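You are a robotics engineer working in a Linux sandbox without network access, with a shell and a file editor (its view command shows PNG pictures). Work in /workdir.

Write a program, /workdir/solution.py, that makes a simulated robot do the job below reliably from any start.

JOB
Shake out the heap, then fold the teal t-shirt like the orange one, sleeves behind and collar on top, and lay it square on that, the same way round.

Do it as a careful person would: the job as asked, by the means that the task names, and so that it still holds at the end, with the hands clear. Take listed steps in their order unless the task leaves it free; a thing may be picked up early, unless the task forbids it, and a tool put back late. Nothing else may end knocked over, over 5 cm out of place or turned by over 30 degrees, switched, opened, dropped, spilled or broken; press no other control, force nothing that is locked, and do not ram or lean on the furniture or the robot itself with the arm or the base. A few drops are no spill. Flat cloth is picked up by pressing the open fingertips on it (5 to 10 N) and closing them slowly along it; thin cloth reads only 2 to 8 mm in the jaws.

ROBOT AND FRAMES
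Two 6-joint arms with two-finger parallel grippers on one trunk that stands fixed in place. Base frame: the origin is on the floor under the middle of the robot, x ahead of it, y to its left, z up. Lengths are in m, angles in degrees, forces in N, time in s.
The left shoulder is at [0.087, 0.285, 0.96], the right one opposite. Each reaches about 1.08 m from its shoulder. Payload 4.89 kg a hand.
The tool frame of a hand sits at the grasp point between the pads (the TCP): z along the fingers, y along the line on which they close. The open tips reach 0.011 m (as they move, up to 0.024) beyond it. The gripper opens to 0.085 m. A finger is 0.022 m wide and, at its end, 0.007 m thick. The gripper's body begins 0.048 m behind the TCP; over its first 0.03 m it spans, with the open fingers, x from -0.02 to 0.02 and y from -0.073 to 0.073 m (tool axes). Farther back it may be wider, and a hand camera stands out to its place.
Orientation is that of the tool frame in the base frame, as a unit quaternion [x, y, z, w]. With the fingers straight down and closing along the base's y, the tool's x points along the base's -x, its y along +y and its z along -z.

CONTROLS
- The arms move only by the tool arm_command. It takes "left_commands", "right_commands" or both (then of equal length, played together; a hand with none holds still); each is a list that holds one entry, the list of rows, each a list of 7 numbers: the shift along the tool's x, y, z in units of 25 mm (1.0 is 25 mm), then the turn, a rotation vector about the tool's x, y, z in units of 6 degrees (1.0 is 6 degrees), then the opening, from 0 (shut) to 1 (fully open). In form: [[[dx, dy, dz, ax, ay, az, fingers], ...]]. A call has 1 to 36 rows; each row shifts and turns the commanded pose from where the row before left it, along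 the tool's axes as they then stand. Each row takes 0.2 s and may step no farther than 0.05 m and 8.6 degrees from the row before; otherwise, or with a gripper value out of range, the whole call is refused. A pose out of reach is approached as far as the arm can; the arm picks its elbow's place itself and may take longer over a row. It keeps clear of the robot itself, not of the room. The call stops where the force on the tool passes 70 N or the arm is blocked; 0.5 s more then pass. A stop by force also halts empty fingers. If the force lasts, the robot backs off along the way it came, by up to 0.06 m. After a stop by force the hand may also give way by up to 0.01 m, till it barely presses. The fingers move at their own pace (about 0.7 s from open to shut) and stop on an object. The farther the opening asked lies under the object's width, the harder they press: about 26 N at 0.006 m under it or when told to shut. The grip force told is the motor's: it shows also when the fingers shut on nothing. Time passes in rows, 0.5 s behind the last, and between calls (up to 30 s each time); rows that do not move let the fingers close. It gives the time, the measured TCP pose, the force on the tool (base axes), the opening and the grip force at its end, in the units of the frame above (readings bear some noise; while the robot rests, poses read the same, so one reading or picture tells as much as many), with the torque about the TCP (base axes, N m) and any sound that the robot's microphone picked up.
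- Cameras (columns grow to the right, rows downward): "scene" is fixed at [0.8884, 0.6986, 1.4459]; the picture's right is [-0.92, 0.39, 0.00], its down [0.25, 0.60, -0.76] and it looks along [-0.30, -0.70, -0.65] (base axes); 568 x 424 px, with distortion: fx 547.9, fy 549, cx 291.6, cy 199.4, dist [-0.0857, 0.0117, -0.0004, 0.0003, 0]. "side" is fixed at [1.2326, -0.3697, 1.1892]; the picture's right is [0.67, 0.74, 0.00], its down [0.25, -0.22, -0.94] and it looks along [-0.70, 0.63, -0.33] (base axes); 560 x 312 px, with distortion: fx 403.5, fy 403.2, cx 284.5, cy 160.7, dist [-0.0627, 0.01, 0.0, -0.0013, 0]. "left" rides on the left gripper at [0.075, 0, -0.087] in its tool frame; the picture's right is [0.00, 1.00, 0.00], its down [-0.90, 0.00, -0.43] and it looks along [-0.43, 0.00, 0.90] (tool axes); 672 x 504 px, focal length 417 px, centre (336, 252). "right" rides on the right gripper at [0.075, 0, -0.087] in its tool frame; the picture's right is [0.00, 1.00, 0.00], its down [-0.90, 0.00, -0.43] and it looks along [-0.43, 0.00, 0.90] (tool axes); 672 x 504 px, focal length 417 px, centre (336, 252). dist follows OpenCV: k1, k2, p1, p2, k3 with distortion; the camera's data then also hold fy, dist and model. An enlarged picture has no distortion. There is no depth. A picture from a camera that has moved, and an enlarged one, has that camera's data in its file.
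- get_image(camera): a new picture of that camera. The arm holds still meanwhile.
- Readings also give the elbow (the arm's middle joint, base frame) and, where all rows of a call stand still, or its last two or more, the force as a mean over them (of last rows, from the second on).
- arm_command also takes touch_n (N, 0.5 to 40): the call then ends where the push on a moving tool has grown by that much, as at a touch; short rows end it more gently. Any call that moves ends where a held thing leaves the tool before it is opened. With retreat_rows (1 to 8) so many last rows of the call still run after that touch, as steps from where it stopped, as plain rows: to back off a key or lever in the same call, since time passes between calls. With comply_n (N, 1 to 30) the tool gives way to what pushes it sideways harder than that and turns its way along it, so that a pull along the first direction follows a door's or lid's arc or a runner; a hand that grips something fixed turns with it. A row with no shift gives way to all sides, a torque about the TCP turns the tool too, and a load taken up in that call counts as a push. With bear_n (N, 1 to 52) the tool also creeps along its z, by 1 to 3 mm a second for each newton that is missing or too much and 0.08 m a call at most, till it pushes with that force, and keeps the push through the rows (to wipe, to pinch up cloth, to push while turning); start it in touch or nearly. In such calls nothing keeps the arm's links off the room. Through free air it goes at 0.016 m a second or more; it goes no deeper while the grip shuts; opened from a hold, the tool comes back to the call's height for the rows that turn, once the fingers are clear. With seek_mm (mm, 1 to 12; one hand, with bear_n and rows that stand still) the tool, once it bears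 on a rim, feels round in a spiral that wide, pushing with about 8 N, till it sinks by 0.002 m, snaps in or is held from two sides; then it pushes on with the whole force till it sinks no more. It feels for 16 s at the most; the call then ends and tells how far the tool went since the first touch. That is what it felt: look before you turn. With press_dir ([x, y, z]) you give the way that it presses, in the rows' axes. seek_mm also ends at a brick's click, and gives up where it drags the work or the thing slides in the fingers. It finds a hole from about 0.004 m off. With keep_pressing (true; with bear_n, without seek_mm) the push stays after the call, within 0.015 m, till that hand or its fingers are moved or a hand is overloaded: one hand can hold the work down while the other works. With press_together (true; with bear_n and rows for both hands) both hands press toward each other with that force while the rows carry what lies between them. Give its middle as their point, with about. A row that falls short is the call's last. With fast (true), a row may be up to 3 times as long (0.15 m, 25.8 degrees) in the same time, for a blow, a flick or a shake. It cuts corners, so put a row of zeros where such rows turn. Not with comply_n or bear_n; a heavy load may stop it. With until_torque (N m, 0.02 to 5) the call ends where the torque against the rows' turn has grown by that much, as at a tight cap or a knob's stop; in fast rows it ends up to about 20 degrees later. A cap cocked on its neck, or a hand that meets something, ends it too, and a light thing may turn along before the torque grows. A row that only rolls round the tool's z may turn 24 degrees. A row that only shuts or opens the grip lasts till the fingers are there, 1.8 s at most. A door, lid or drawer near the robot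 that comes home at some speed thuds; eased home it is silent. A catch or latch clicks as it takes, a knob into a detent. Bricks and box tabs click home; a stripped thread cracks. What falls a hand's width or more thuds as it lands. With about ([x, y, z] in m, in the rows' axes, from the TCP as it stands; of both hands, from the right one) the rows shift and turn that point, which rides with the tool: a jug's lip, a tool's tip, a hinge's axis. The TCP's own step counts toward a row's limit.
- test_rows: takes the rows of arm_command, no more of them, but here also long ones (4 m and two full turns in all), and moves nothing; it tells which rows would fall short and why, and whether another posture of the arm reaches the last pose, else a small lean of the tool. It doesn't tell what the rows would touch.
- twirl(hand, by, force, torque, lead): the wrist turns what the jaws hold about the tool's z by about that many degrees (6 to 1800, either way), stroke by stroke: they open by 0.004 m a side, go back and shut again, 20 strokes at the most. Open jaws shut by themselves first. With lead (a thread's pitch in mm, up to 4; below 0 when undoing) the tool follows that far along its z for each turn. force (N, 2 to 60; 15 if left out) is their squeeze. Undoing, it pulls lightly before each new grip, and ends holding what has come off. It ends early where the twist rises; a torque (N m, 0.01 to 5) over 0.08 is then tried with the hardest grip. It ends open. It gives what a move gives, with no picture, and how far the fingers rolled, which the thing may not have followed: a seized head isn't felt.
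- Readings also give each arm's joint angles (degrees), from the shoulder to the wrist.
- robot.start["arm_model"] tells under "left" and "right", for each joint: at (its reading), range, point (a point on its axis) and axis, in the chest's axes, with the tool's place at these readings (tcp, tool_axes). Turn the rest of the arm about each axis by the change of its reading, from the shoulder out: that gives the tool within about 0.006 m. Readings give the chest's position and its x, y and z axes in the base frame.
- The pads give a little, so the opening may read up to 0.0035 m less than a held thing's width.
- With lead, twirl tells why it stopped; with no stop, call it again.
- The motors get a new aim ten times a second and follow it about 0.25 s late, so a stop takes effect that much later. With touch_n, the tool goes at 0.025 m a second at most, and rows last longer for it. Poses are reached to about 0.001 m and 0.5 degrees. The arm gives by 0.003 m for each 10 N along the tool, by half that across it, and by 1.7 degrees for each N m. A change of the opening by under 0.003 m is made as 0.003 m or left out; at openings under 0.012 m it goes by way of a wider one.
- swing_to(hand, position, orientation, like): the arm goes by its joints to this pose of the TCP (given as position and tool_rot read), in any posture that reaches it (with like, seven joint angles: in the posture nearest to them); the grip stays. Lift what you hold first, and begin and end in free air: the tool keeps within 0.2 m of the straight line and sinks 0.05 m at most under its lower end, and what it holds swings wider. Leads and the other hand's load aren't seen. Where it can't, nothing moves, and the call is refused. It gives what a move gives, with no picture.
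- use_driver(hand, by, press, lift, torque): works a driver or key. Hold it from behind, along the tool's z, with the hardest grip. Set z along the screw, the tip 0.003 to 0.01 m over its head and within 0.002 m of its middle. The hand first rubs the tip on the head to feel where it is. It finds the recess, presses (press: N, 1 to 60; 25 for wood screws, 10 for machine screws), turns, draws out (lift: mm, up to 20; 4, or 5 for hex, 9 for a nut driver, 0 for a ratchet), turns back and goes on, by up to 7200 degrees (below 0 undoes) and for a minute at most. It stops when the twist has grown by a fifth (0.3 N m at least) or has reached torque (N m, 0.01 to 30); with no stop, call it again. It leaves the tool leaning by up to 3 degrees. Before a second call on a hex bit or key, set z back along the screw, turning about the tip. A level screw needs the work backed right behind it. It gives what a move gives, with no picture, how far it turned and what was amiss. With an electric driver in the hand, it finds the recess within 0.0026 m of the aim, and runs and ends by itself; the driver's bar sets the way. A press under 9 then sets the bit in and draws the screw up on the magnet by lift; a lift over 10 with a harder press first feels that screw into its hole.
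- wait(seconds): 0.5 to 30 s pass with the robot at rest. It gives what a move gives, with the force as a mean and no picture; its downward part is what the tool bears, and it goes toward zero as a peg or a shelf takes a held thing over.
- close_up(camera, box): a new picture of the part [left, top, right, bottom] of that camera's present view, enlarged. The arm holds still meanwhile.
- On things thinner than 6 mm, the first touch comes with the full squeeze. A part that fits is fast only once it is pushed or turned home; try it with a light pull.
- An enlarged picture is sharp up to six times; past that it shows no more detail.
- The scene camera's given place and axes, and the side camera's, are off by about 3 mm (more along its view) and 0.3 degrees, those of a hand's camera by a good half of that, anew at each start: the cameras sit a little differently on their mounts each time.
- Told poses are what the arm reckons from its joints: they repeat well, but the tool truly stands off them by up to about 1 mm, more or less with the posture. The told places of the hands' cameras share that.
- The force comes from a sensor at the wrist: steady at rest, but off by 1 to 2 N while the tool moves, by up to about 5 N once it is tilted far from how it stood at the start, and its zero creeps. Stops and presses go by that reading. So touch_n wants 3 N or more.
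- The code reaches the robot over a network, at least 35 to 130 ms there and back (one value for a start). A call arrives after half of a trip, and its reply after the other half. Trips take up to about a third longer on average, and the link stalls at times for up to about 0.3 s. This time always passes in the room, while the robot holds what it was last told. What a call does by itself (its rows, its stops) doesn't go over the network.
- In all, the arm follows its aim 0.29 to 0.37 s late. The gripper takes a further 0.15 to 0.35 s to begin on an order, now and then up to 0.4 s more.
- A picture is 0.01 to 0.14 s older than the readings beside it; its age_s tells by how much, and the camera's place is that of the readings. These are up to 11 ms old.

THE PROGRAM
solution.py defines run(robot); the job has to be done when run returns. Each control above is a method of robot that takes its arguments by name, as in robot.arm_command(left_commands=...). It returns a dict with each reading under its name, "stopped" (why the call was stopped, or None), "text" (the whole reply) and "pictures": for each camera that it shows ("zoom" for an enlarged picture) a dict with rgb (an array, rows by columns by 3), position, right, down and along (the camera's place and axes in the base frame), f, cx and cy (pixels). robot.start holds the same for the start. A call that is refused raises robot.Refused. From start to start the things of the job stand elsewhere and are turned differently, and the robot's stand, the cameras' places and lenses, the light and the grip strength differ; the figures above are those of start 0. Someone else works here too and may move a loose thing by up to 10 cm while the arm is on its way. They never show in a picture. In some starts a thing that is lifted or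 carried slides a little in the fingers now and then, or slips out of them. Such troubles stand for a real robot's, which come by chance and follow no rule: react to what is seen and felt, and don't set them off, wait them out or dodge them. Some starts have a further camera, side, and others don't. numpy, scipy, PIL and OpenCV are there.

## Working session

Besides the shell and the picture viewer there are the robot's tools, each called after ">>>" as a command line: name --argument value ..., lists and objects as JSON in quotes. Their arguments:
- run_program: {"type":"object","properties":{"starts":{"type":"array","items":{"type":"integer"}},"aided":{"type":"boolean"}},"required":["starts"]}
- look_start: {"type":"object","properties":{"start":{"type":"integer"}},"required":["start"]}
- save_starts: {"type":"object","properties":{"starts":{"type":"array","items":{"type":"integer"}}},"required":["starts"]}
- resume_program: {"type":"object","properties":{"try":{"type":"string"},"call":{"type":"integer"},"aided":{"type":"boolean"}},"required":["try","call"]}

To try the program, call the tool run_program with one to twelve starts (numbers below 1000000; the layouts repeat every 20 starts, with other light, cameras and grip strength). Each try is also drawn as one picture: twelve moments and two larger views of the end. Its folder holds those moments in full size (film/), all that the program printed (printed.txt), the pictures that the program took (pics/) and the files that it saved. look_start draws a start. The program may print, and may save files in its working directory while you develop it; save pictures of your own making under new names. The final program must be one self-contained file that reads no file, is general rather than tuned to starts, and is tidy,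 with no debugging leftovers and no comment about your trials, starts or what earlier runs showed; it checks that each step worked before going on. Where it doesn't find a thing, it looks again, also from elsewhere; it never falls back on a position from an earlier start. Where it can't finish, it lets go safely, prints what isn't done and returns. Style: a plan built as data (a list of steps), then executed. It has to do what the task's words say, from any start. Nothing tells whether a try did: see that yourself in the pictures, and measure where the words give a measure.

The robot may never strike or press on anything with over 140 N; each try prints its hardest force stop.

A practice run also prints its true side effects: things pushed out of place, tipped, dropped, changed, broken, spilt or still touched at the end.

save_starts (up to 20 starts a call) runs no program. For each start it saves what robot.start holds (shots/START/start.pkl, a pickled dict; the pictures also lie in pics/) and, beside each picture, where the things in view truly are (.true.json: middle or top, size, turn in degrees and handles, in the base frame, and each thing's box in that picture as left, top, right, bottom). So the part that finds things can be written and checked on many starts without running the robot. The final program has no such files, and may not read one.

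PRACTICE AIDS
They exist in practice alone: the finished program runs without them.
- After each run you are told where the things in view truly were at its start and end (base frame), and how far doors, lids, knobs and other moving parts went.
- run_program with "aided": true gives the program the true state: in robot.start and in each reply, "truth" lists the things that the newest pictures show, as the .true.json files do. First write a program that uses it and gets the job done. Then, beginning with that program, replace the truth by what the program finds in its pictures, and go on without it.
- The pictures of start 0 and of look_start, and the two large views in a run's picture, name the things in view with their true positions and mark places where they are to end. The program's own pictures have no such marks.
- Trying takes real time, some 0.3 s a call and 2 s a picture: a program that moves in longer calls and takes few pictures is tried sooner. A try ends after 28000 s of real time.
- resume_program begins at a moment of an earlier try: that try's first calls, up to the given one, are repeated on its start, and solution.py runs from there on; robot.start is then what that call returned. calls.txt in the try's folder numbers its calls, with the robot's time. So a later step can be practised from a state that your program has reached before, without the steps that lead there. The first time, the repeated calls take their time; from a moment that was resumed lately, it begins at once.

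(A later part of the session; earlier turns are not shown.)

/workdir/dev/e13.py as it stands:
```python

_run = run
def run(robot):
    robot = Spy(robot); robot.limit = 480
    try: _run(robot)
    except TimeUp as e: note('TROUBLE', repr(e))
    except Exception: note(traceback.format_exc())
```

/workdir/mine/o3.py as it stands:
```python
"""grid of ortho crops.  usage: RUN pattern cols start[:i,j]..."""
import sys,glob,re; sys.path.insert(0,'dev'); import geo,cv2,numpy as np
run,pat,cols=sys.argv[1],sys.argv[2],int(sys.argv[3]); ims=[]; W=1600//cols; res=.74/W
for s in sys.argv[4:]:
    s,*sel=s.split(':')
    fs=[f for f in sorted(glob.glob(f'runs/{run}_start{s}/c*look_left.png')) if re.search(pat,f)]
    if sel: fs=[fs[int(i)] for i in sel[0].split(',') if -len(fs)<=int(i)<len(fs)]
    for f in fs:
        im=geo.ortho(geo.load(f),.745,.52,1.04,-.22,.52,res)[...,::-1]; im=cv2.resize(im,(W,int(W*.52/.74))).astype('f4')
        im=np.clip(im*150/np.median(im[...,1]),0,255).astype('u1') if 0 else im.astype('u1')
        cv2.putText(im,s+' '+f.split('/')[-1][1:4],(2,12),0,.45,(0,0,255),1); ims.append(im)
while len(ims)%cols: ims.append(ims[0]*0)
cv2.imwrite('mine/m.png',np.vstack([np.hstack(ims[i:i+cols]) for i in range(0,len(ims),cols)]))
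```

View /workdir/mine/m.png

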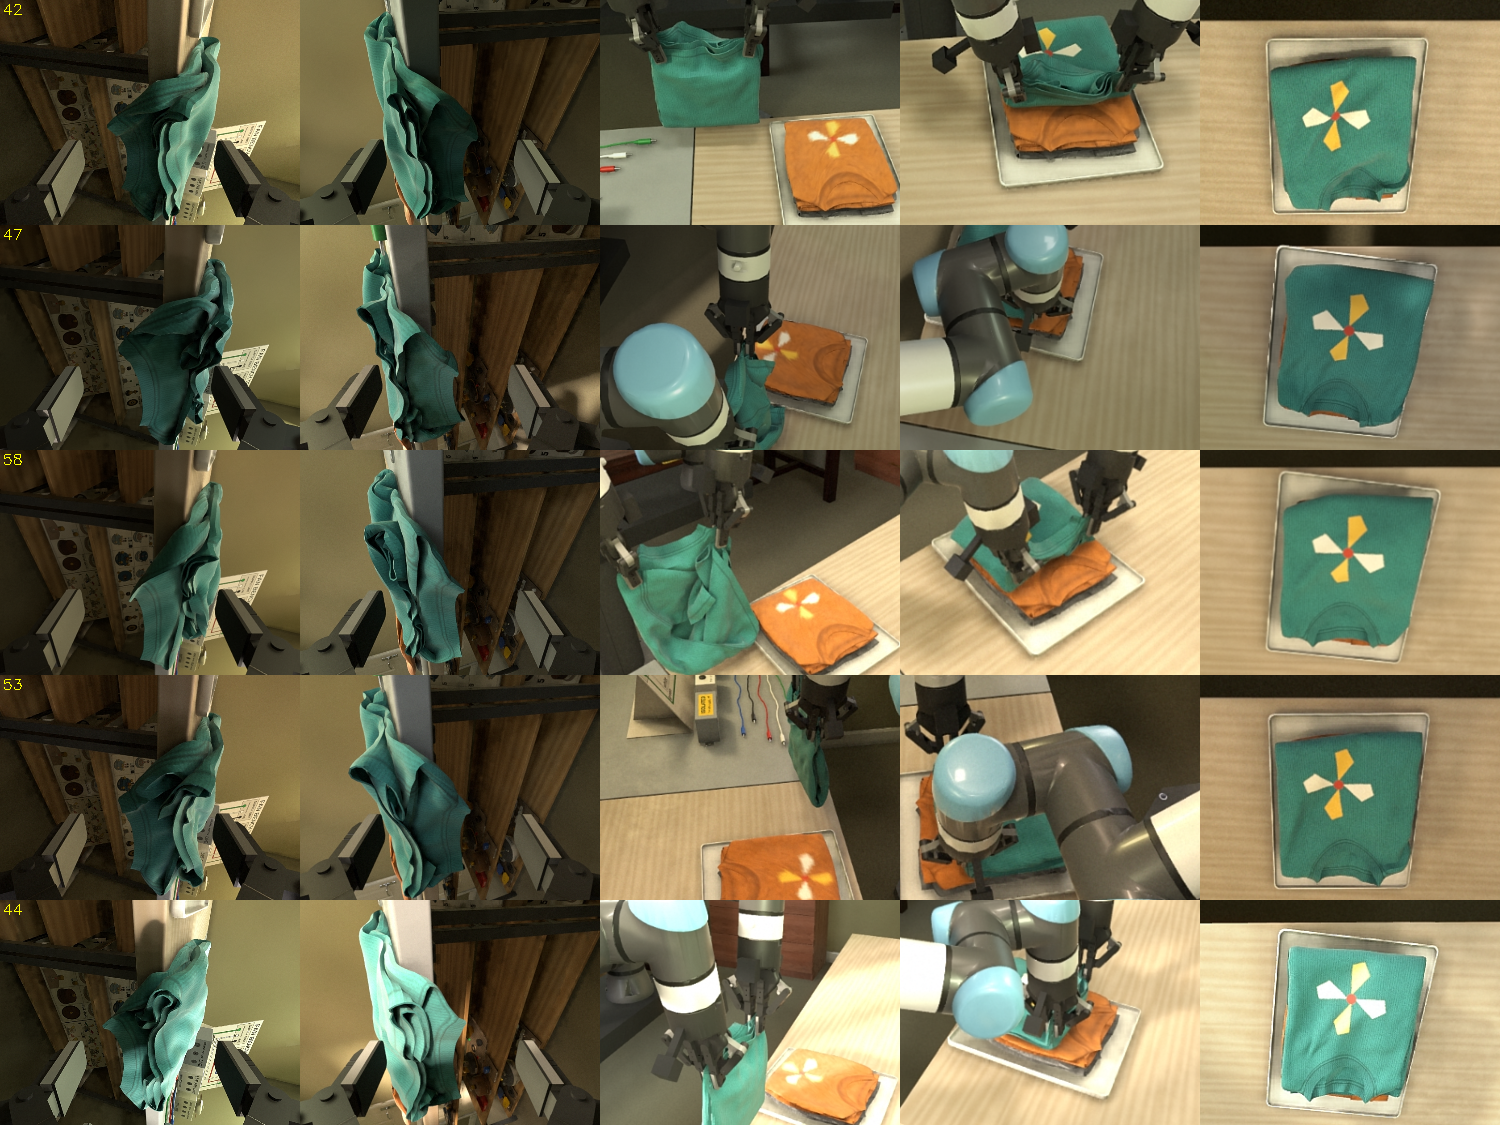

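```bash
cd /workdir && for s in 41 42 45 47 49 51 58; do echo "== $s"; grep -E "PIC left|^    (fit|flat|folds|span)|TROUBLE|shake_by_shoulders.pinch|pinch_side.pinch" runs/024_start$s/log.txt | grep -vE "take_lowest|see_pile|overhang|pick_up|see_folded|check_res" | sed -E 's/ see_far_sleeve.look PIC left/ LOOK/; s/ \| L [^ ]+ / L/; s/ F[^ ]+ \| R [^ ]+ / R/; s/ F[-0-9,]+//; s/Lie\(.*//; s/area /a/; s/print /p/; s/ [0-9.]+\/[0-9]+ / /' | tr -s ' ' | tr '\n' ';' | sed 's/;\([0-9]* LOOK\)/\n\1/g' | cut -c1-260; echo; done
```

```text
== 41
 fit None none a0.029 p138; fit None none a0.029 p138;25 shake_out.look PIC left ; fit ([0.677, 0.282], -36, -1) 0.8 a0.122 p881; span 0.312 0.38
36 LOOK ; fit ([0.758, 0.381], -94, 1) 0.6 a0.156 p895; flat 1.3 [0.453 0.006 0.014]
37 LOOK ; fit ([0.758, 0.38], -94, 1) 1.5 a0.156 p911; flat 1.5 [0.454 0.007 0.016];39 pinch_side.pinch Lo3.6 Ro2.8 ; span 0.392 0.448
45 LOOK ; fit ([0.721, 0.384], -95, 1) 0.8 a0.139 p0; flat 9.0 [0.465 0.012 0.016];TROUBLE Trouble('the shirt does not lie flat on its chest'); fit None none a0.139 p0; fit ([0.72, 0.384], -95, 1) 1.5 a0.139 p0;60 shake_out.look PIC left ; fit ([0.688, 0.299],
71 LOOK ; fit ([0.757, 0.365], -98, 1) 1.8 a0.162 p0; flat 0.7 [0.482 0.004 0.005];73 pinch_side.pinch Lo2.8 Ro4.0 ; span 0.355 0.403
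80 LOOK ; fit ([0.723, 0.378], -92, 1) 5.4 a0.161 p881; flat 0.2 [0.471 0.003 0.003]
81 LOOK ; fit ([0.723, 0.378], -92, 1) 6.9 a0.161 p878; flat 0.2 [0.47 0.003 0.004];83 pinch_side.pinch Lo3.6 Ro3.6 ; span 0.399 0.44
89 LOOK ; fit ([0.724, 0.383], -92, 1) 5.8 a0.143 p0; flat 0.1 [0.483 0.004 0.007]; folds [0.114 0.117 0.116] ;

== 42
 fit None none a0.03 p1; fit None none a0.03 p1;25 shake_out.look PIC left ; fit ([0.743, 0.318], -48, -1) 2.1 a0.103 p0; span 0.305 0.387
36 LOOK ; fit ([0.749, 0.362], -99, 1) 0.5 a0.135 p0; flat 4.3 [0.398 0.012 0.029];38 pinch_side.pinch Lo2.7 Ro7.1 ; span 0.317 0.37
45 LOOK ; fit ([0.737, 0.373], -95, 1) 3.0 a0.146 p800; flat 1.2 [0.449 0.022 0.022]; flat 1.2 [0.449 0.022 0.022];47 shake_by_shoulders.pinch Lo3.1 Ro5.4 ;53 shake_by_shoulders.look PIC left ;55 pinch_side.pinch Lo3.1 Ro3.7 ; span 0.392 0.431
62 LOOK ; fit ([0.711, 0.384], -92, 1) 1.2 a0.151 p0; flat -0.1 [0.477 0.003 0.005];64 pinch_side.pinch Lo3.1 Ro3.1 ; span 0.355 0.397
71 LOOK ; fit ([0.723, 0.389], -95, 1) 7.7 a0.156 p759; flat 3.5 [0.452 0.012 0.019]; flat 3.5 [0.452 0.012 0.019];73 shake_by_shoulders.pinch Lo5.1 Ro5.4 ;79 shake_by_shoulders.look PIC left ;81 pinch_side.pinch Lo3.7 Ro3.7 ; span 0.394 0.425
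88 LOOK ; fit ([0.709, 0.389], -94, 1) 4.7 a0.152 p0; flat -0.0 [0.478 0.005 0.006];90 pinch_side.pinch Lo2.7 Ro3.1 ; span 0.355 0.394
97 LOOK ; fit ([0.718, 0.383], -95, 1) 4.4 a0.156 p852; flat 0.0 [0.463 0.007 0.011]
98 LOOK ; fit ([0.717, 0.383], -94, 1) 4.0 a0.156 p861; flat 0.1 [0.463 0.007 0.011];100 pinch_side.pinch Lo3.7 Ro3.1 ; span 0.397 0.439
106 LOOK ; fit ([0.713, 0.379], -93, 1) 10.7 a0.139 p0; flat 0.2 [0.477 0.003 0.003]; folds [0.114 0.111 0.106] ;

== 45
 fit None none a0.03 p2; fit None none a0.03 p2;25 shake_out.look PIC left ; fit ([0.732, 0.275], -39, -1) -0.2 a0.099 p0; span 0.256 0.28
36 LOOK ; fit ([0.727, 0.385], -89, 1) 0.4 a0.112 p0; flat 9.0 [0.307 0.049 0.081];38 shake_by_shoulders.pinch Lo2.4 Ro2.8 ;44 shake_by_shoulders.look PIC left ;46 pinch_side.pinch Lo4.4 Ro4.8 ; span 0.392 0.42
53 LOOK ; fit ([0.709, 0.403], -90, 1) 0.5 a0.147 p421; flat 1.3 [0.478 0.003 0.005]; flat 1.3 [0.478 0.003 0.005];55 pinch_side.pinch Lo3.2 Ro8.4 ; span 0.355 0.399
62 LOOK ; fit ([0.716, 0.378], -94, 1) 4.2 a0.157 p0; flat 0.1 [0.474 0.003 0.003];64 pinch_side.pinch Lo3.2 Ro3.6 ; span 0.35 0.393
71 LOOK ; fit ([0.719, 0.386], -94, 1) 4.4 a0.152 p776; flat -0.1 [0.458 0.003 0.003]
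72 LOOK ; fit ([0.721, 0.386], -94, 1) 5.2 a0.152 p778; flat 0.0 [0.458 0.004 0.004];74 pinch_side.pinch Lo3.2 Ro3.6 ; span 0.389 0.435
80 LOOK ; fit ([0.707, 0.39], -94, 1) 2.7 a0.136 p0; flat 0.1 [0.478 0.003 0.003]; folds [0.103 0.103 0.102] ;

== 47
 fit None none a0.03 p2; fit None none a0.03 p2;25 shake_out.look PIC left ; fit ([0.707, 0.282], -41, -1) 0.1 a0.108 p0; span 0.291 0.387
36 LOOK ; fit ([0.763, 0.354], -100, 1) 1.0 a0.136 p0; flat 9.0 [0.355 0.042 0.092];38 shake_by_shoulders.pinch Lo6.8 Ro2.7 ;44 shake_by_shoulders.look PIC left ;46 pinch_side.pinch Lo4.8 Ro3.2 ; span 0.384 0.408
53 LOOK ; fit ([0.716, 0.418], -88, 1) 1.4 a0.151 p596; flat 0.8 [0.484 0.003 0.005]; flat 0.8 [0.484 0.003 0.005];55 pinch_side.pinch Lo3.2 Ro3.6 ; span 0.355 0.405
62 LOOK ; fit ([0.717, 0.38], -93, 1) 4.2 a0.158 p19; flat 0.1 [0.475 0.005 0.006];64 pinch_side.pinch Lo3.2 Ro3.6 ; span 0.354 0.399
71 LOOK ; fit ([0.722, 0.387], -93, 1) 2.5 a0.156 p819; flat 0.2 [0.466 0.004 0.005]
72 LOOK ; fit ([0.722, 0.387], -93, 1) 4.8 a0.155 p830; flat 0.3 [0.466 0.004 0.005];74 pinch_side.pinch Lo3.6 Ro3.6 ; span 0.397 0.434
80 LOOK ; fit ([0.709, 0.387], -91, 1) 3.9 a0.139 p0; flat 0.1 [0.482 0.002 0.006]; folds [0.11 0.113 0.111] ;

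== 49
 fit None none a0.03 p1; fit None none a0.03 p1;25 shake_out.look PIC left ; fit ([0.767, 0.31], -46, -1) 17.8 a0.094 p0; span 0.29 0.352
36 LOOK ; fit None none a0.15 p891;TROUBLE Trouble('the far sleeve does not lie free'); fit None none a0.15 p884; fit None none a0.15 p884;59 shake_out.look PIC left ; fit ([0.665, 0.264], -34, -1) 0.0 a0.113 p0; span 0.296 0.378
70 LOOK ; fit ([0.753, 0.371], -97, 1) 0.8 a0.124 p0; flat 9.0 [0.338 0.051 0.127];72 shake_by_shoulders.pinch Lo1.9 Ro3.1 ;78 shake_by_shoulders.look PIC left ;80 pinch_side.pinch Lo3.6 Ro3.6 ; span 0.388 0.415
87 LOOK ; fit ([0.716, 0.39], -86, 1) 3.8 a0.145 p771; flat 0.5 [0.468 0.008 0.008]; flat 0.5 [0.468 0.008 0.008];89 pinch_side.pinch Lo2.9 Ro3.1 ; span 0.355 0.403
96 LOOK ; fit ([0.726, 0.376], -94, 1) 2.4 a0.162 p0; flat 0.1 [0.471 0.008 0.011];98 pinch_side.pinch Lo3.1 Ro4.1 ; span 0.355 0.404
105 LOOK ; fit ([0.736, 0.379], -97, 1) 1.8 a0.154 p762; flat 0.6 [0.467 0.008 0.008]
106 LOOK ; fit ([0.735, 0.379], -96, 1) 3.1 a0.154 p766; flat 0.6 [0.467 0.008 0.008];108 pinch_side.pinch Lo6.7 Ro3.6 ; span 0.402 0.437
114 LOOK ; fit ([0.706, 0.389], -94, 1) 2.7 a0.135 p0; flat -0.0 [0.478 0.003 0.003]; folds [0.105 0.1 0.099] ;

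== 51
 fit None none a0.03 p2; fit None none a0.03 p2;25 shake_out.look PIC left ; fit ([0.71, 0.336], -44, -1) 8.4 a0.106 p0; span 0.344 0.405
36 LOOK ; fit ([0.762, 0.374], -103, 1) 0.5 a0.148 p0; flat 6.7 [0.429 0.016 0.021];38 pinch_side.pinch Lo2.3 Ro2.9 ; span 0.291 0.386
45 LOOK ; fit ([0.726, 0.384], -98, 1) 1.8 a0.152 p644; flat 3.0 [0.438 0.015 0.025]; flat 3.0 [0.438 0.015 0.025];47 shake_by_shoulders.pinch Lo3.1 Ro2.9 ;53 shake_by_shoulders.look PIC left ;55 pinch_side.pinch Lo3.1 Ro3.1 ; span 0.394 0.436
62 LOOK ; fit ([0.707, 0.386], -91, 1) 1.2 a0.148 p0; flat -0.0 [0.475 0.002 0.003];64 pinch_side.pinch Lo2.9 Ro3.9 ; span 0.355 0.398
71 LOOK ; fit ([0.72, 0.385], -94, 1) 3.5 a0.155 p777; flat 1.2 [0.461 0.004 0.021]
72 LOOK ; fit ([0.72, 0.385], -94, 1) 3.4 a0.155 p778; flat 1.3 [0.46 0.005 0.021];74 pinch_side.pinch Lo3.1 Ro3.6 ; span 0.389 0.44
80 LOOK ; fit None none a0.13 p0;TROUBLE Trouble('the far sleeve does not lie free'); fit None none a0.13 p0; fit ([0.712, 0.378], -97, 1) 10.6 a0.13 p0;95 shake_out.look PIC left ; fit ([0.679, 0.296], -41, -1) 1.5 a0.116 p0; span 0.331 0.398
106 LOOK ; fit ([0.74, 0.373], -89, 1) 1.3 a0.171 p0; flat 1.1 [0.475 0.004 0.004];108 pinch_side.pinch Lo3.1 Ro3.9 ; span 0.355 0.399
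115 LOOK ; fit ([0.717, 0.386], -91, 1) 0.2 a0.16 p831; flat 0.3 [0.477 0.005 0.006]
116 LOOK ; fit ([0.717, 0.387], -91, 1) 0.2 a0.16 p830; flat 0.2 [0.478 0.005 0.006];118 pinch_side.pinch Lo3.1 Ro3.1 ; span 0.405 0.444
124 LOOK ; fit ([0.708, 0.391], -88, 1) 1.6 a0.144 p0; flat 0.7 [0.489 0.003 0.004]; folds [0.11 0.111 0.115] ;

== 58
 fit None none a0.029 p133; fit None none a0.029 p133;25 shake_out.look PIC left ; fit ([0.671, 0.284], -37, -1) 0.5 a0.124 p921; span 0.316 0.387
36 LOOK ; fit ([0.753, 0.381], -93, 1) 0.7 a0.166 p884; flat 1.2 [0.476 0.005 0.006]
37 LOOK ; fit ([0.753, 0.384], -92, 1) 0.8 a0.166 p891; flat 1.6 [0.475 0.004 0.005];39 pinch_side.pinch Lo3.5 Ro8.4 ; span 0.405 0.45
45 LOOK ; fit ([0.706, 0.394], -94, 1) 0.8 a0.139 p0; flat 9.0 [0.437 0.044 0.046];TROUBLE Trouble('the shirt does not lie flat on its chest'); fit None none a0.139 p0; fit ([0.706, 0.394], -94, 1) 0.7 a0.139 p0;60 shake_out.look PIC left ; fit ([0.688, 0.284]
71 LOOK ; fit ([0.751, 0.372], -94, 1) 8.9 a0.15 p0; flat 1.2 [0.426 0.01 0.016];73 pinch_side.pinch Lo3.2 Ro3.5 ; span 0.289 0.385
80 LOOK ; fit ([0.711, 0.397], -88, 1) 2.6 a0.159 p861; flat 0.4 [0.466 0.006 0.011]
81 LOOK ; fit ([0.709, 0.397], -88, 1) 3.4 a0.158 p853; flat 0.6 [0.467 0.005 0.009];83 pinch_side.pinch Lo3.5 Ro8.4 ; span 0.405 0.45
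89 LOOK ; fit ([0.711, 0.385], -91, 1) 0.7 a0.138 p0; flat 0.8 [0.479 0.006 0.006]; folds [0.109 0.105 0.099] ;
```

```bash
cd /workdir && python3 mine/o3.py 024 'far_sleeve|shoulders' 6 42 45 47
```

```text
(no output)
```

View /workdir/mine/m.png

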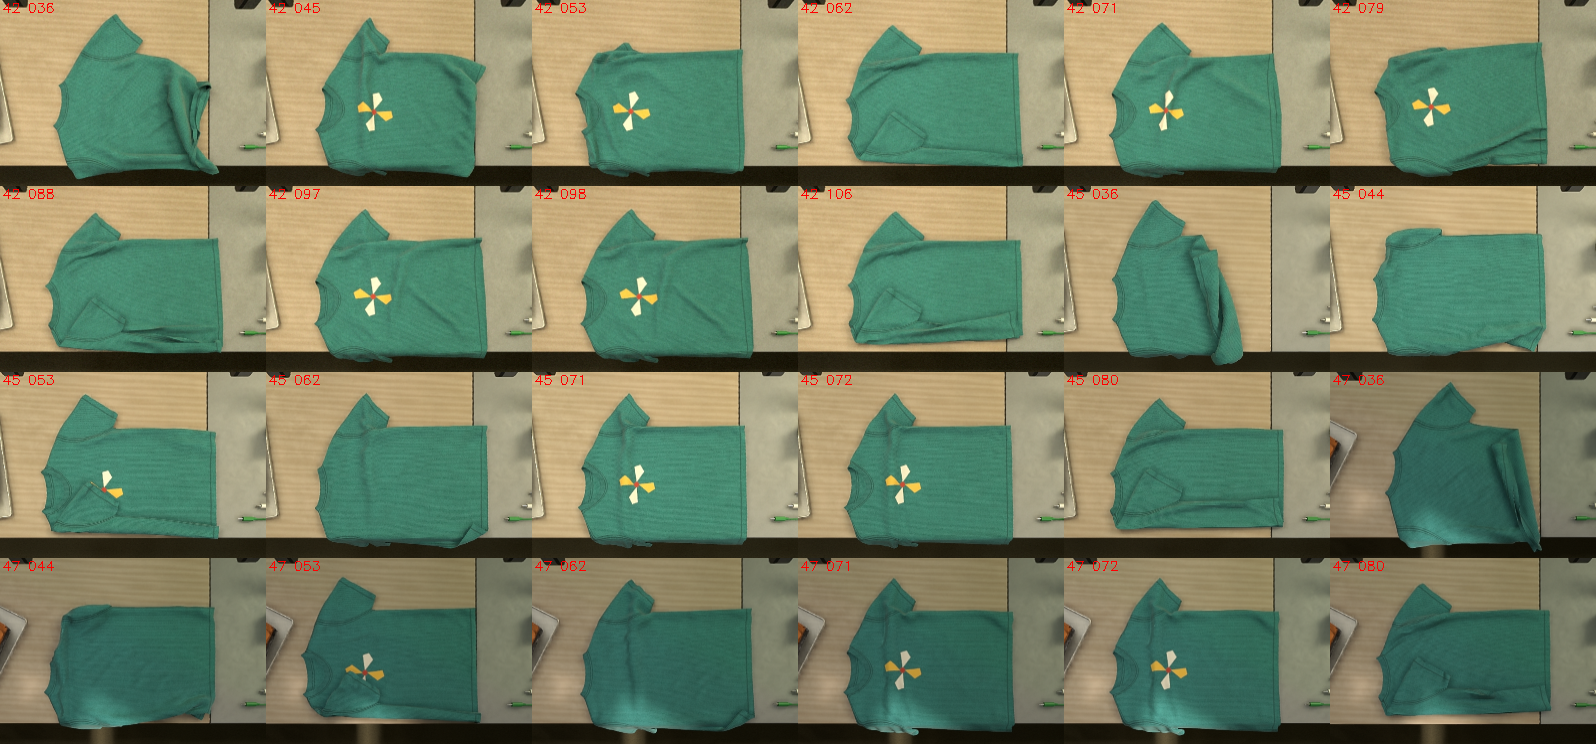

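```bash
cd /workdir; wc -l dev/core.py dev/job.py dev/hooks.py dev/e13.py; cat dev/core.py
```

```text
  482 dev/core.py
  607 dev/job.py
   37 dev/hooks.py
    7 dev/e13.py
 1133 total
"""Shake out the heaped teal t-shirt, fold it like the orange one and lay it square on that."""
from collections import Counter
from contextlib import suppress
from dataclasses import dataclass
from typing import Callable

import cv2
import numpy as np
from scipy import ndimage
from scipy.spatial.transform import Rotation

# ------------------------------------------------------------------ the robot

HANDS = ('left', 'right')
OTHER = {'left': 'right', 'right': 'left'}
ARM_BASE = {'left': np.array([0.06, 0.42]), 'right': np.array([0.06, -0.42])}
SHOULDER_Z, ARM_OFFSET, ARM_SPAN, WRIST_LINK, TOOL_LENGTH = 0.96, 0.134, 0.808, 0.10, 0.242
CAMERA_IN_TOOL = np.array([0.075, 0.0, -0.087])
FINGERS_DOWN = np.diag([-1.0, 1.0, -1.0])
OPEN, THINNEST_HOLD = 0.085, 0.0007
KEEP = np.nan


class Trouble(Exception):
    """A step did not work; the text says what was seen or felt."""


class Missed(Trouble):
    """The fingers took no hold, so the cloth lies as it lay."""


def unit(angle):
    return np.array([np.cos(np.radians(angle)), np.sin(np.radians(angle))])


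def angle_of(vector):
    return np.degrees(np.arctan2(vector[1], vector[0]))


def wrap(angle, period=360.0):
    return (angle + period / 2) % period - period / 2


def heading(hand, xy):
    return angle_of(np.asarray(xy[:2]) - ARM_BASE[hand])


def pose(xy=(KEEP, KEEP), z=KEEP, yaw=KEEP, lean=(KEEP, KEEP), gap=KEEP):
    """A hand's pose as one vector; what is left out stays as it is.

    yaw: turn about the vertical (at 0 the fingers close along y); lean: a level vector, in
    degrees, toward which the fingers are then tipped; gap: the opening in m.
    """
    return np.array([xy[0], xy[1], z, yaw, lean[0], lean[1], gap], float)


def axes_of(p):
    tip = Rotation.from_rotvec([p[5], -p[4], 0], degrees=True)
    return (tip * Rotation.from_euler('z', p[3], degrees=True)).as_matrix() @ FINGERS_DOWN


def in_reach(hand, p):
    along = axes_of(p)[:, 2]
    wrist = p[:3] - TOOL_LENGTH * along
    level = wrist[:2] - ARM_BASE[hand]
    distance = max(np.linalg.norm(level), ARM_OFFSET)
    aside = np.degrees(np.arcsin(ARM_OFFSET / distance)) * (1 if hand == 'left' else -1)
    link = np.array([-along[2], along[:2] @ unit(angle_of(level) + aside)])
    joint = np.array([np.sqrt(distance ** 2 - ARM_OFFSET ** 2), wrist[2] - SHOULDER_Z])
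    return np.linalg.norm(joint - WRIST_LINK * link / np.linalg.norm(link)) <= ARM_SPAN


def leaned_to_reach(hand, p):
    """The pose, tipped away from the arm's base as little as is needed to get there; failing that, nearer."""
    q, away = p.copy(), unit(heading(hand, p))
    while not in_reach(hand, q) and np.linalg.norm(q[4:6]) < (88 if p[2] > SHOULDER_Z else 50):
        q[4:6] += 2 * away
    while not in_reach(hand, q) and (q[:2] - ARM_BASE[hand]) @ away > 0.3:
        q[:2] -= 0.005 * away
    return q


def tip_reach(gap):
    return 0.024 - 0.013 * (gap / OPEN) ** 2


def tip_depth(p):
    """How far the lowest fingertip corner lies under the TCP."""
    return np.abs(axes_of(p)[2]) @ [0.011, p[6] / 2 + 0.007, tip_reach(p[6])]


class Arms:
    """Moves the hands along waypoints given in the base frame."""

    def __init__(self, robot):
        self.robot = robot
        self.readings = robot.start
        self.gap = self.gaps_as_read()
        self.yaw = {h: 0.0 for h in HANDS}      # within half a turn of how far each wrist is wound
        self.colour_gain = {}

    def opening(self, hand):
        return self.readings[hand + '_opening']

    def gaps_as_read(self):
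        return {h: min(self.opening(h), OPEN) if self.opening(h) > 0.015 else 0.0 for h in HANDS}

    def holds(self, hand):
        return self.gap[hand] == 0 and self.opening(hand) >= THINNEST_HOLD

    def now(self, hand):
        at = np.array(self.readings[hand + '_position'])
        axes = Rotation.from_quat(self.readings[hand + '_tool_rot']).as_matrix()
        lean = np.degrees(np.arccos(np.clip(-axes[2, 2], -1, 1))) * unit(angle_of(axes[:, 2]))
        upright = (axes_of(pose(yaw=0, lean=lean)) @ FINGERS_DOWN).T @ axes
        yaw = self.yaw[hand] + wrap(angle_of(-upright[:, 0]) - self.yaw[hand])
        return pose(at, at[2], yaw, lean, self.gap[hand])

    def move(self, paths, step=0.048, **options):
        """Runs each hand's waypoints, leg by leg together.

        step: the length of a row, for all legs or for each; one over 5 cm makes it a fast move.
        """
        legs = max(len(path) for path in paths.values())
        steps = np.broadcast_to(step, legs)
        fast = steps.max() > 0.05
        tracks = {h: [self.now(h)] for h in paths}
        for leg, step in enumerate(steps):
            goals, rows = {}, 1
            for hand, path in paths.items():
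                here, goal = tracks[hand][-1], path[min(leg, len(path) - 1)]
                goal = np.where(np.isnan(goal), here, goal)
                goals[hand] = goal = goal if 'bear_n' in options else leaned_to_reach(hand, goal)
                change = goal - here
                turn = abs(change[3]) + np.linalg.norm(change[4:6])
                rows = max(rows, np.linalg.norm(change[:3]) / step, turn / (22 if step > 0.05 else 8.3))
            for hand, track in tracks.items():
                track += list(np.linspace(track[-1], goals[hand], int(np.ceil(rows - 1e-6)) + 1)[1:])
        commands = {h + '_commands': self.rows(track) for h, track in tracks.items()}
        if fast:
            options['fast'] = True
        for first in range(0, len(tracks[hand]) - 1, 36):
            part = {name: [rows[first:first + 36]] for name, rows in commands.items()}
            self.readings = self.robot.arm_command(**part, **options)
            short = 0.0
            for hand, track in tracks.items():
                goal = track[first:first + 37][-1]
                self.yaw[hand] = (track[first][3] + goal[3]) / 2
                short = max(short, np.linalg.norm(self.now(hand)[:3] - goal[:3]))
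            if short > 0.008 and 'touch_n' not in options: note('    short', round(short, 3), self.readings['text'][-300:].replace('\n', ' / '))  #dev
            if 'touch_n' not in options and (self.readings['stopped'] or short > 0.04):
                self.gap = self.gaps_as_read()
                raise Trouble(self.readings['stopped'] or 'a hand did not get where it was sent')
        for hand, track in tracks.items():
            self.gap[hand] = track[-1][6]

    @staticmethod
    def rows(track):
        rows = []
        for a, b in zip(track, track[1:]):
            back = axes_of(a).T
            turn = Rotation.from_matrix(back @ axes_of(b)).as_rotvec(degrees=True)
            row = [*back @ (b[:3] - a[:3]) / 0.025, *turn / 6, np.clip(b[6] / OPEN, 0, 1)]
            rows.append([round(float(x), 5) for x in row])
        return rows

    def picture(self, camera, of_table=False):
        """A new picture; the first one of the table sets that camera's white balance."""
        picture = self.robot.get_image(camera=camera)['pictures'][camera]
        if of_table and camera not in self.colour_gain:
            self.colour_gain[camera] = white_balance(picture['rgb'])
        return {**picture, 'rgb': picture['rgb'] * self.colour_gain.get(camera, 1.0)}


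# ------------------------------------------------------------------ pictures

CELL = 0.002
MAP_X, MAP_Y = np.arange(0.44, 1.30, CELL), np.arange(-0.34, 0.96, CELL)
WOOD = np.array([1.14, 1.0, 0.76])


def white_balance(rgb):
    """The gains that take out a colour cast, from a picture whose brighter half is mostly the wooden table."""
    wood = np.median(rgb[rgb[..., 1] >= np.median(rgb[..., 1])], axis=0)
    return WOOD * wood[1] / wood


def channels(picture):
    return np.moveaxis(cv2.GaussianBlur(picture['rgb'], (3, 3), 0).astype(np.float32) + 2, -1, 0)


def teal_pixels(picture):
    r, g, b = channels(picture)
    return (g > 1.27 * r) & (b > 0.97 * r) & (b > 0.58 * g) & (b < 1.06 * g) & (g > 9)


def orange_pixels(picture):
    r, g, b = channels(picture)
    return (r > 1.35 * g) & (g > 1.45 * b) & (r > 50)


def largest_patch(mask):
    """The largest connected patch, its holes filled."""
    clean = cv2.morphologyEx(mask.astype(np.uint8), cv2.MORPH_OPEN, np.ones((3, 3), np.uint8))
    clean = cv2.morphologyEx(clean, cv2.MORPH_CLOSE, np.ones((3, 3), np.uint8))
    outlines = cv2.findContours(clean, cv2.RETR_EXTERNAL, cv2.CHAIN_APPROX_NONE)[0]
    patch = np.zeros(mask.shape, np.uint8)
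    if outlines:
        cv2.drawContours(patch, [max(outlines, key=cv2.contourArea)], 0, 1, cv2.FILLED)
    return patch > 0


def print_pixels(picture, cloth):
    """The chest print: light spots that the cloth surrounds."""
    patch = largest_patch(cloth)
    if not patch.any():
        return patch
    green = channels(picture)[1]
    return patch & ~cloth & (green > 1.2 * np.median(green[patch]))


def sample(picture, mask, points):
    """The mask's value where the picture shows each of the points."""
    ray = points - picture['position']
    depth = np.maximum(ray @ picture['along'], 1e-6)
    x, y = ray @ picture['right'] / depth, ray @ picture['down'] / depth
    k1, k2 = picture['dist'][:2] if 'dist' in picture else (0, 0)
    r2 = np.minimum(x * x + y * y, 2)
    bend = 1 + k1 * r2 + k2 * r2 * r2
    col = np.floor(picture['cx'] + picture['f'] * x * bend).astype(int)
    row = np.floor(picture['cy'] + picture.get('fy', picture['f']) * y * bend).astype(int)
    inside = (col >= 0) & (col < mask.shape[1]) & (row >= 0) & (row < mask.shape[0])
    return inside & mask[np.where(inside, row, 0), np.where(inside, col, 0)]


def map_of(picture, mask, z):
    """A picture's mask as seen from straight above, for things at the height z."""
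    return sample(picture, mask, np.stack(np.broadcast_arrays(MAP_X[:, None], MAP_Y[None], z), -1))


def points_of(top_view):
    rows, cols = np.nonzero(top_view)
    return np.stack([MAP_X[rows], MAP_Y[cols]], 1)


def lowest_tip(pictures, holder):
    """Where hanging cloth can be taken just above its lowest point, from its silhouettes.

    One picture gives no depth, so the cloth is then taken to hang straight under its holder.
    """
    span = np.arange(-0.18, 0.18, 0.006)
    heights = np.arange(holder[2] - 0.66, holder[2] - 0.12, 0.006)
    points = np.stack(np.meshgrid(holder[0] + span, holder[1] + span, heights), -1).reshape(-1, 3)
    if len(pictures) == 1:
        points = points[np.abs((points - holder)[:, :2] @ unit(angle_of(pictures[0]['along']))) < 0.01]
    for picture in pictures:
        points = points[sample(picture, largest_patch(teal_pixels(picture)), points)]
    if len(points) < 30:
        raise Trouble('no cloth hangs from the hand')
    low = points[:, 2] + 0.3 * points[:, :2] @ unit(angle_of(pictures[-1]['along']))
    end = points[low <= np.sort(low)[2] + 0.007]
    bottom = np.sort(end[:, 2])[2]
    end = end[np.argmin(np.linalg.norm(end - np.median(end, 0), axis=1))]
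    near = (np.linalg.norm(points[:, :2] - end[:2], axis=1) < 0.03) & (points[:, 2] <= max(bottom + 0.025, end[2]))
    return np.append(points[near, :2].mean(0), bottom + 0.022)


# ------------------------------------------------------------------ shapes on the table

# The shirt's pattern: u runs across from its middle, v down from the tips of its collar.
COLLAR, CUFF, HEM = np.array([0.059, 0.0]), np.array([0.270, 0.118]), np.array([0.167, 0.475])
PRINT_TOP = 0.115
FOLDED_SIZE = np.array([0.24, 0.213])
# Its edge from corner to corner: how far along (and how much that may vary), how sharp a bend (and ditto).
CUFF_TO_ARMPIT = [(0.10, 0.013, 72, 15), (0.042, 0.016, -65, 20)]
CUFF_TO_COLLAR = [(-0.238, 0.018, 40, 14), (-0.06, 0.02, -10, 6), (-0.06, 0.02, 38, 16)]
ARMPIT_TO_HEM = [(0.27, 0.02, 80, 15)]
NEAR, FAR = -1, 1
HEAPED, FOLDED, WELL_SPREAD = 0.015, 0.036, 0.08    # the least area that a shirt then covers


@dataclass
class Lie:
    """Where the pattern lies: the top of its collar, the direction of its hem, and which side counts as u > 0."""
    origin: np.ndarray
    turn: float
    side: int = FAR

    @classmethod
    def through(cls, origin, uv, xy, side):
        """The lie with this origin in which the pattern's point uv lies toward xy."""
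        return cls(origin, angle_of(xy - origin) - side * angle_of(uv[::-1]), side)

    def direction(self, uv):
        return np.asarray(uv) @ np.array([self.side * unit(self.turn + 90), unit(self.turn)])

    def place(self, uv):
        return self.origin + self.direction(uv)

    def in_pattern(self, xy):
        return (np.asarray(xy) - self.origin) @ self.direction(np.eye(2)).T


@dataclass
class Box:
    """The rectangle round a folded shirt; ahead is the direction of its collar end."""
    middle: np.ndarray
    ahead: float
    length: float = 0.0
    width: float = 0.0

    @classmethod
    def around(cls, points, roughly_ahead):
        def at(ahead):
            axes = np.array([unit(ahead), unit(ahead + 90)])
            low, high = np.percentile(points @ axes.T, [0.2, 99.8], axis=0)
            return cls((low + high) / 2 @ axes, ahead, *(high - low + CELL))
        return min((at(roughly_ahead + turn) for turn in np.arange(-40, 40.1, 0.5)), key=lambda b: b.length * b.width)

    def place(self, along, across=0.0):
        return self.middle + along * unit(self.ahead) + across * unit(self.ahead + 90)

    def local(self, xy):
        """How far along and across from the middle the points lie."""
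        return (np.asarray(xy) - self.middle) @ np.array([unit(self.ahead), unit(self.ahead + 90)]).T

    def near(self, other, distance, turn):
        return np.linalg.norm(self.middle - other.middle) < distance and abs(wrap(self.ahead - other.ahead)) < turn

    def lie(self):
        return Lie(self.place(self.length / 2), self.ahead + 180)


class Outline:
    """A cloth's edge as a ring of evenly spaced points; on the given side it runs from the collar to the hem."""

    def __init__(self, cloth, side):
        cells = max(cv2.findContours(cloth.astype(np.uint8), cv2.RETR_EXTERNAL, cv2.CHAIN_APPROX_NONE)[0], key=len)[:, 0]
        ring = np.stack([MAP_X[cells[:, 1]], MAP_Y[cells[:, 0]]], 1)[::-side]
        ring = ndimage.gaussian_filter1d(ring, 1.0, 0, mode='wrap')
        run = np.append(0, np.cumsum(np.linalg.norm(np.diff(ring, axis=0), axis=1)))
        self.points = np.stack([np.interp(np.arange(0, run[-1], CELL), run, c) for c in ring.T], 1)
        ahead = angle_of((np.roll(self.points, -9, 0) - self.points).T)
        self.bend = side * wrap(np.roll(ahead, 9) - ahead)
        self.side = side

    def at(self, index, further=0.0):
        return self.points[np.round(np.asarray(index) + further / CELL).astype(int) % len(self.points)]

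    def corners(self):
        return np.nonzero((self.bend == ndimage.maximum_filter1d(self.bend, 15, mode='wrap')) & (self.bend > 40))[0]

    def follow(self, start, legs):
        """Finds corner after corner of the pattern's edge; returns their indices and how badly they fit."""
        found, misfit = [], 0.0
        for length, give, bend, sway in legs:
            run = np.arange(max(abs(length) - 2.5 * give, 0.014), abs(length) + 2.5 * give, CELL)
            index = start + np.round(np.sign(length) * run / CELL).astype(int)
            sharpness = self.bend[index % len(self.bend)] / bend
            detour = run - np.linalg.norm(self.at(index) - self.at(start), axis=1)
            cost = (((run - abs(length)) / give) ** 2 + (np.maximum(1 - sharpness, 0) * bend / sway) ** 2
                    + (detour / (0.002 + 0.03 * abs(length))) ** 2 + 1 - sharpness)
            start = index[cost.argmin()]
            found.append(start)
            misfit += min(cost.min(), 9)
        return found, misfit


class Sleeve:
    """One side of the shirt, traced along the outline from a corner that is taken for the top of its cuff."""

    def __init__(self, outline, cuff):
        self.outline, self.cuff = outline, cuff
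        (self.cuff_low, armpit), self.armpit_misfit = outline.follow(cuff, CUFF_TO_ARMPIT)
        (self.neck, _, across), collar_misfit = outline.follow(cuff, CUFF_TO_COLLAR)
        (self.hem,), self.hem_misfit = outline.follow(armpit, ARMPIT_TO_HEM)
        self.misfit = min(((outline.bend[cuff] - 80) / 15) ** 2, 9) + self.armpit_misfit + collar_misfit
        self.lie = Lie.through(outline.at([self.neck, across]).mean(0), CUFF, outline.at(cuff), outline.side)

    def shoulder_spot(self, u):
        """Where to pinch the shoulder, that far from the shirt's middle."""
        edge = self.outline.at(np.interp(u, (COLLAR[0], CUFF[0]), (self.neck, self.cuff)))
        return edge + self.lie.direction((0, 0.022))

    def lies_flat(self):
        """Whether the side runs straight down to a square hem; the lie is then set by that corner."""
        lie = Lie.through(self.lie.origin, HEM, self.outline.at(self.hem), self.lie.side)
        hem = lie.in_pattern(self.outline.at(self.hem, np.arange(0.008, 0.22, CELL)))[:, 1]
        note('    flat', round(self.hem_misfit, 1), np.round([hem[0], np.ptp(hem[:50]), np.ptp(hem)], 3))  #dev
        flat = self.hem_misfit < 3 and hem[0] > HEM[1] - 0.025 and np.ptp(hem[:50]) < 0.015 and np.ptp(hem) < 0.028
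        if flat:
            self.lie = lie
        return flat


class View:
    """A cloth as seen from straight above."""

    def __init__(self, picture, colour, z):
        pixels = colour(picture)
        self.coloured = map_of(picture, pixels, z)
        self.cloth = largest_patch(self.coloured)
        self.area = self.cloth.sum() * CELL ** 2
        self.points = points_of(self.cloth)
        self.chest_print = points_of(map_of(picture, print_pixels(picture, pixels), z) & self.cloth)

    @property
    def face_up(self):
        return len(self.chest_print) * CELL ** 2 > 0.0009

    def sleeves(self, side):
        outline = Outline(self.cloth, side)
        return [Sleeve(outline, corner) for corner in outline.corners()]

    def far_sleeve(self):
        """The far sleeve of a shirt whose hem lies to the right; or None."""
        sleeves = [s for s in self.sleeves(FAR) if s.misfit < 12 and abs(wrap(s.lie.turn + 90)) <= 45]
        return min(sleeves, key=lambda s: s.misfit, default=None)

    def front_sleeve(self):
        """The sleeve whose cuff is the corner nearest to the robot; or None.

        A bunched shirt may hide its collar, and a well spread one its armpit, under a corner of the hem.
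        """
        front = self.points[:, 0].min()
        sleeves = [s for s in self.sleeves(NEAR) + self.sleeves(FAR)
                   if s.outline.at(s.cuff)[0] < front + 0.02 and abs(wrap(s.lie.turn)) < 90
                   and (s.armpit_misfit < 4 or (self.area > WELL_SPREAD and s.misfit - 0.65 * s.armpit_misfit < 9))]
        return min(sleeves, key=lambda s: s.misfit, default=None)

    def nearest_tip(self, least_x):
        """A spot just inside the tip that lies nearest to the robot beyond that x, and the way into the cloth there."""
        points = self.points[self.points[:, 0] > min(least_x, np.median(self.points[:, 0]))]
        front = points[points[:, 0] < points[:, 0].min() + 0.003]
        tip = front[np.argsort(front[:, 1])[len(front) // 2]]
        inward = angle_of(points[np.linalg.norm(points - tip, axis=1) < 0.07].mean(0) - tip)
        return tip + 0.033 * unit(inward), inward

    def outermost(self, near, outward, within):
        """The cloth's outermost point in a direction, close to where a corner is expected."""
        points = self.points[np.linalg.norm(self.points - near, axis=1) < within]
        if len(points) < 20:
            raise Trouble('a corner of the shirt is not where its outline puts it')
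        out = points @ outward
        return points[out > out.max() - 0.003].mean(0)

    def innermost(self, least_x):
        """The point that lies deepest inside the part of the cloth beyond that x."""
        depth = ndimage.distance_transform_edt(self.cloth & (MAP_X[:, None] > least_x))
        return points_of(depth == depth.max())[0]

    def extent(self, lie, axis, at):
        """The cloth's least and greatest u (axis 0) or v (axis 1) where the other one is near at."""
        uv = lie.in_pattern(self.points)
        band = uv[np.abs(uv[:, 1 - axis] - at) < 0.008, axis]
        if len(band) < 20:
            raise Trouble('a part of the shirt is not where it was laid')
        return np.array([band.min(), band.max()])

    def folded_box(self):
        """The box of a folded shirt that lies face up: its print sits away from the collar."""
        if not self.face_up:
            raise Trouble('the folded shirt shows no print')
        return Box.around(self.points, angle_of(self.points.mean(0) - self.chest_print.mean(0)))

    def flaw_on(self, pile):
        """What keeps this from being a shirt that lies neatly folded on that pile; None if nothing does."""
        box = Box.around(self.points, pile.ahead)
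        edges = np.abs(np.percentile(pile.local(self.points), [0.2, 99.8], axis=0))
        u, v = box.lie().in_pattern(points_of(~self.coloured)).T
        chest_print = v[(np.abs(u) < 0.06) & (v > 0.08) & (v < box.length - 0.015)]
        filled = cv2.contourArea(cv2.convexHull(self.points.astype(np.float32))) / (box.length * box.width)
        note('    result', np.round([*pile.local(box.middle), box.ahead - pile.ahead, box.length, box.width, filled, len(chest_print), np.percentile(chest_print, 1) if len(chest_print) else 0], 3).tolist(), edges.round(3).tolist())  #dev
        if len(chest_print) * CELL ** 2 < 0.0009:
            return 'its chest is not on top'
        if np.abs(np.array([box.length, box.width]) - FOLDED_SIZE).max() > 0.022:
            return 'it is not of the size of the pile'
        if np.abs(edges - FOLDED_SIZE / 2).max() > 0.021 or abs(box.ahead - pile.ahead) > 8:
            return 'it does not lie square on the pile'
        if filled < 0.9 or np.percentile(chest_print, 1) > PRINT_TOP + 0.02:
            return 'a part of it sticks out'
        return None
```

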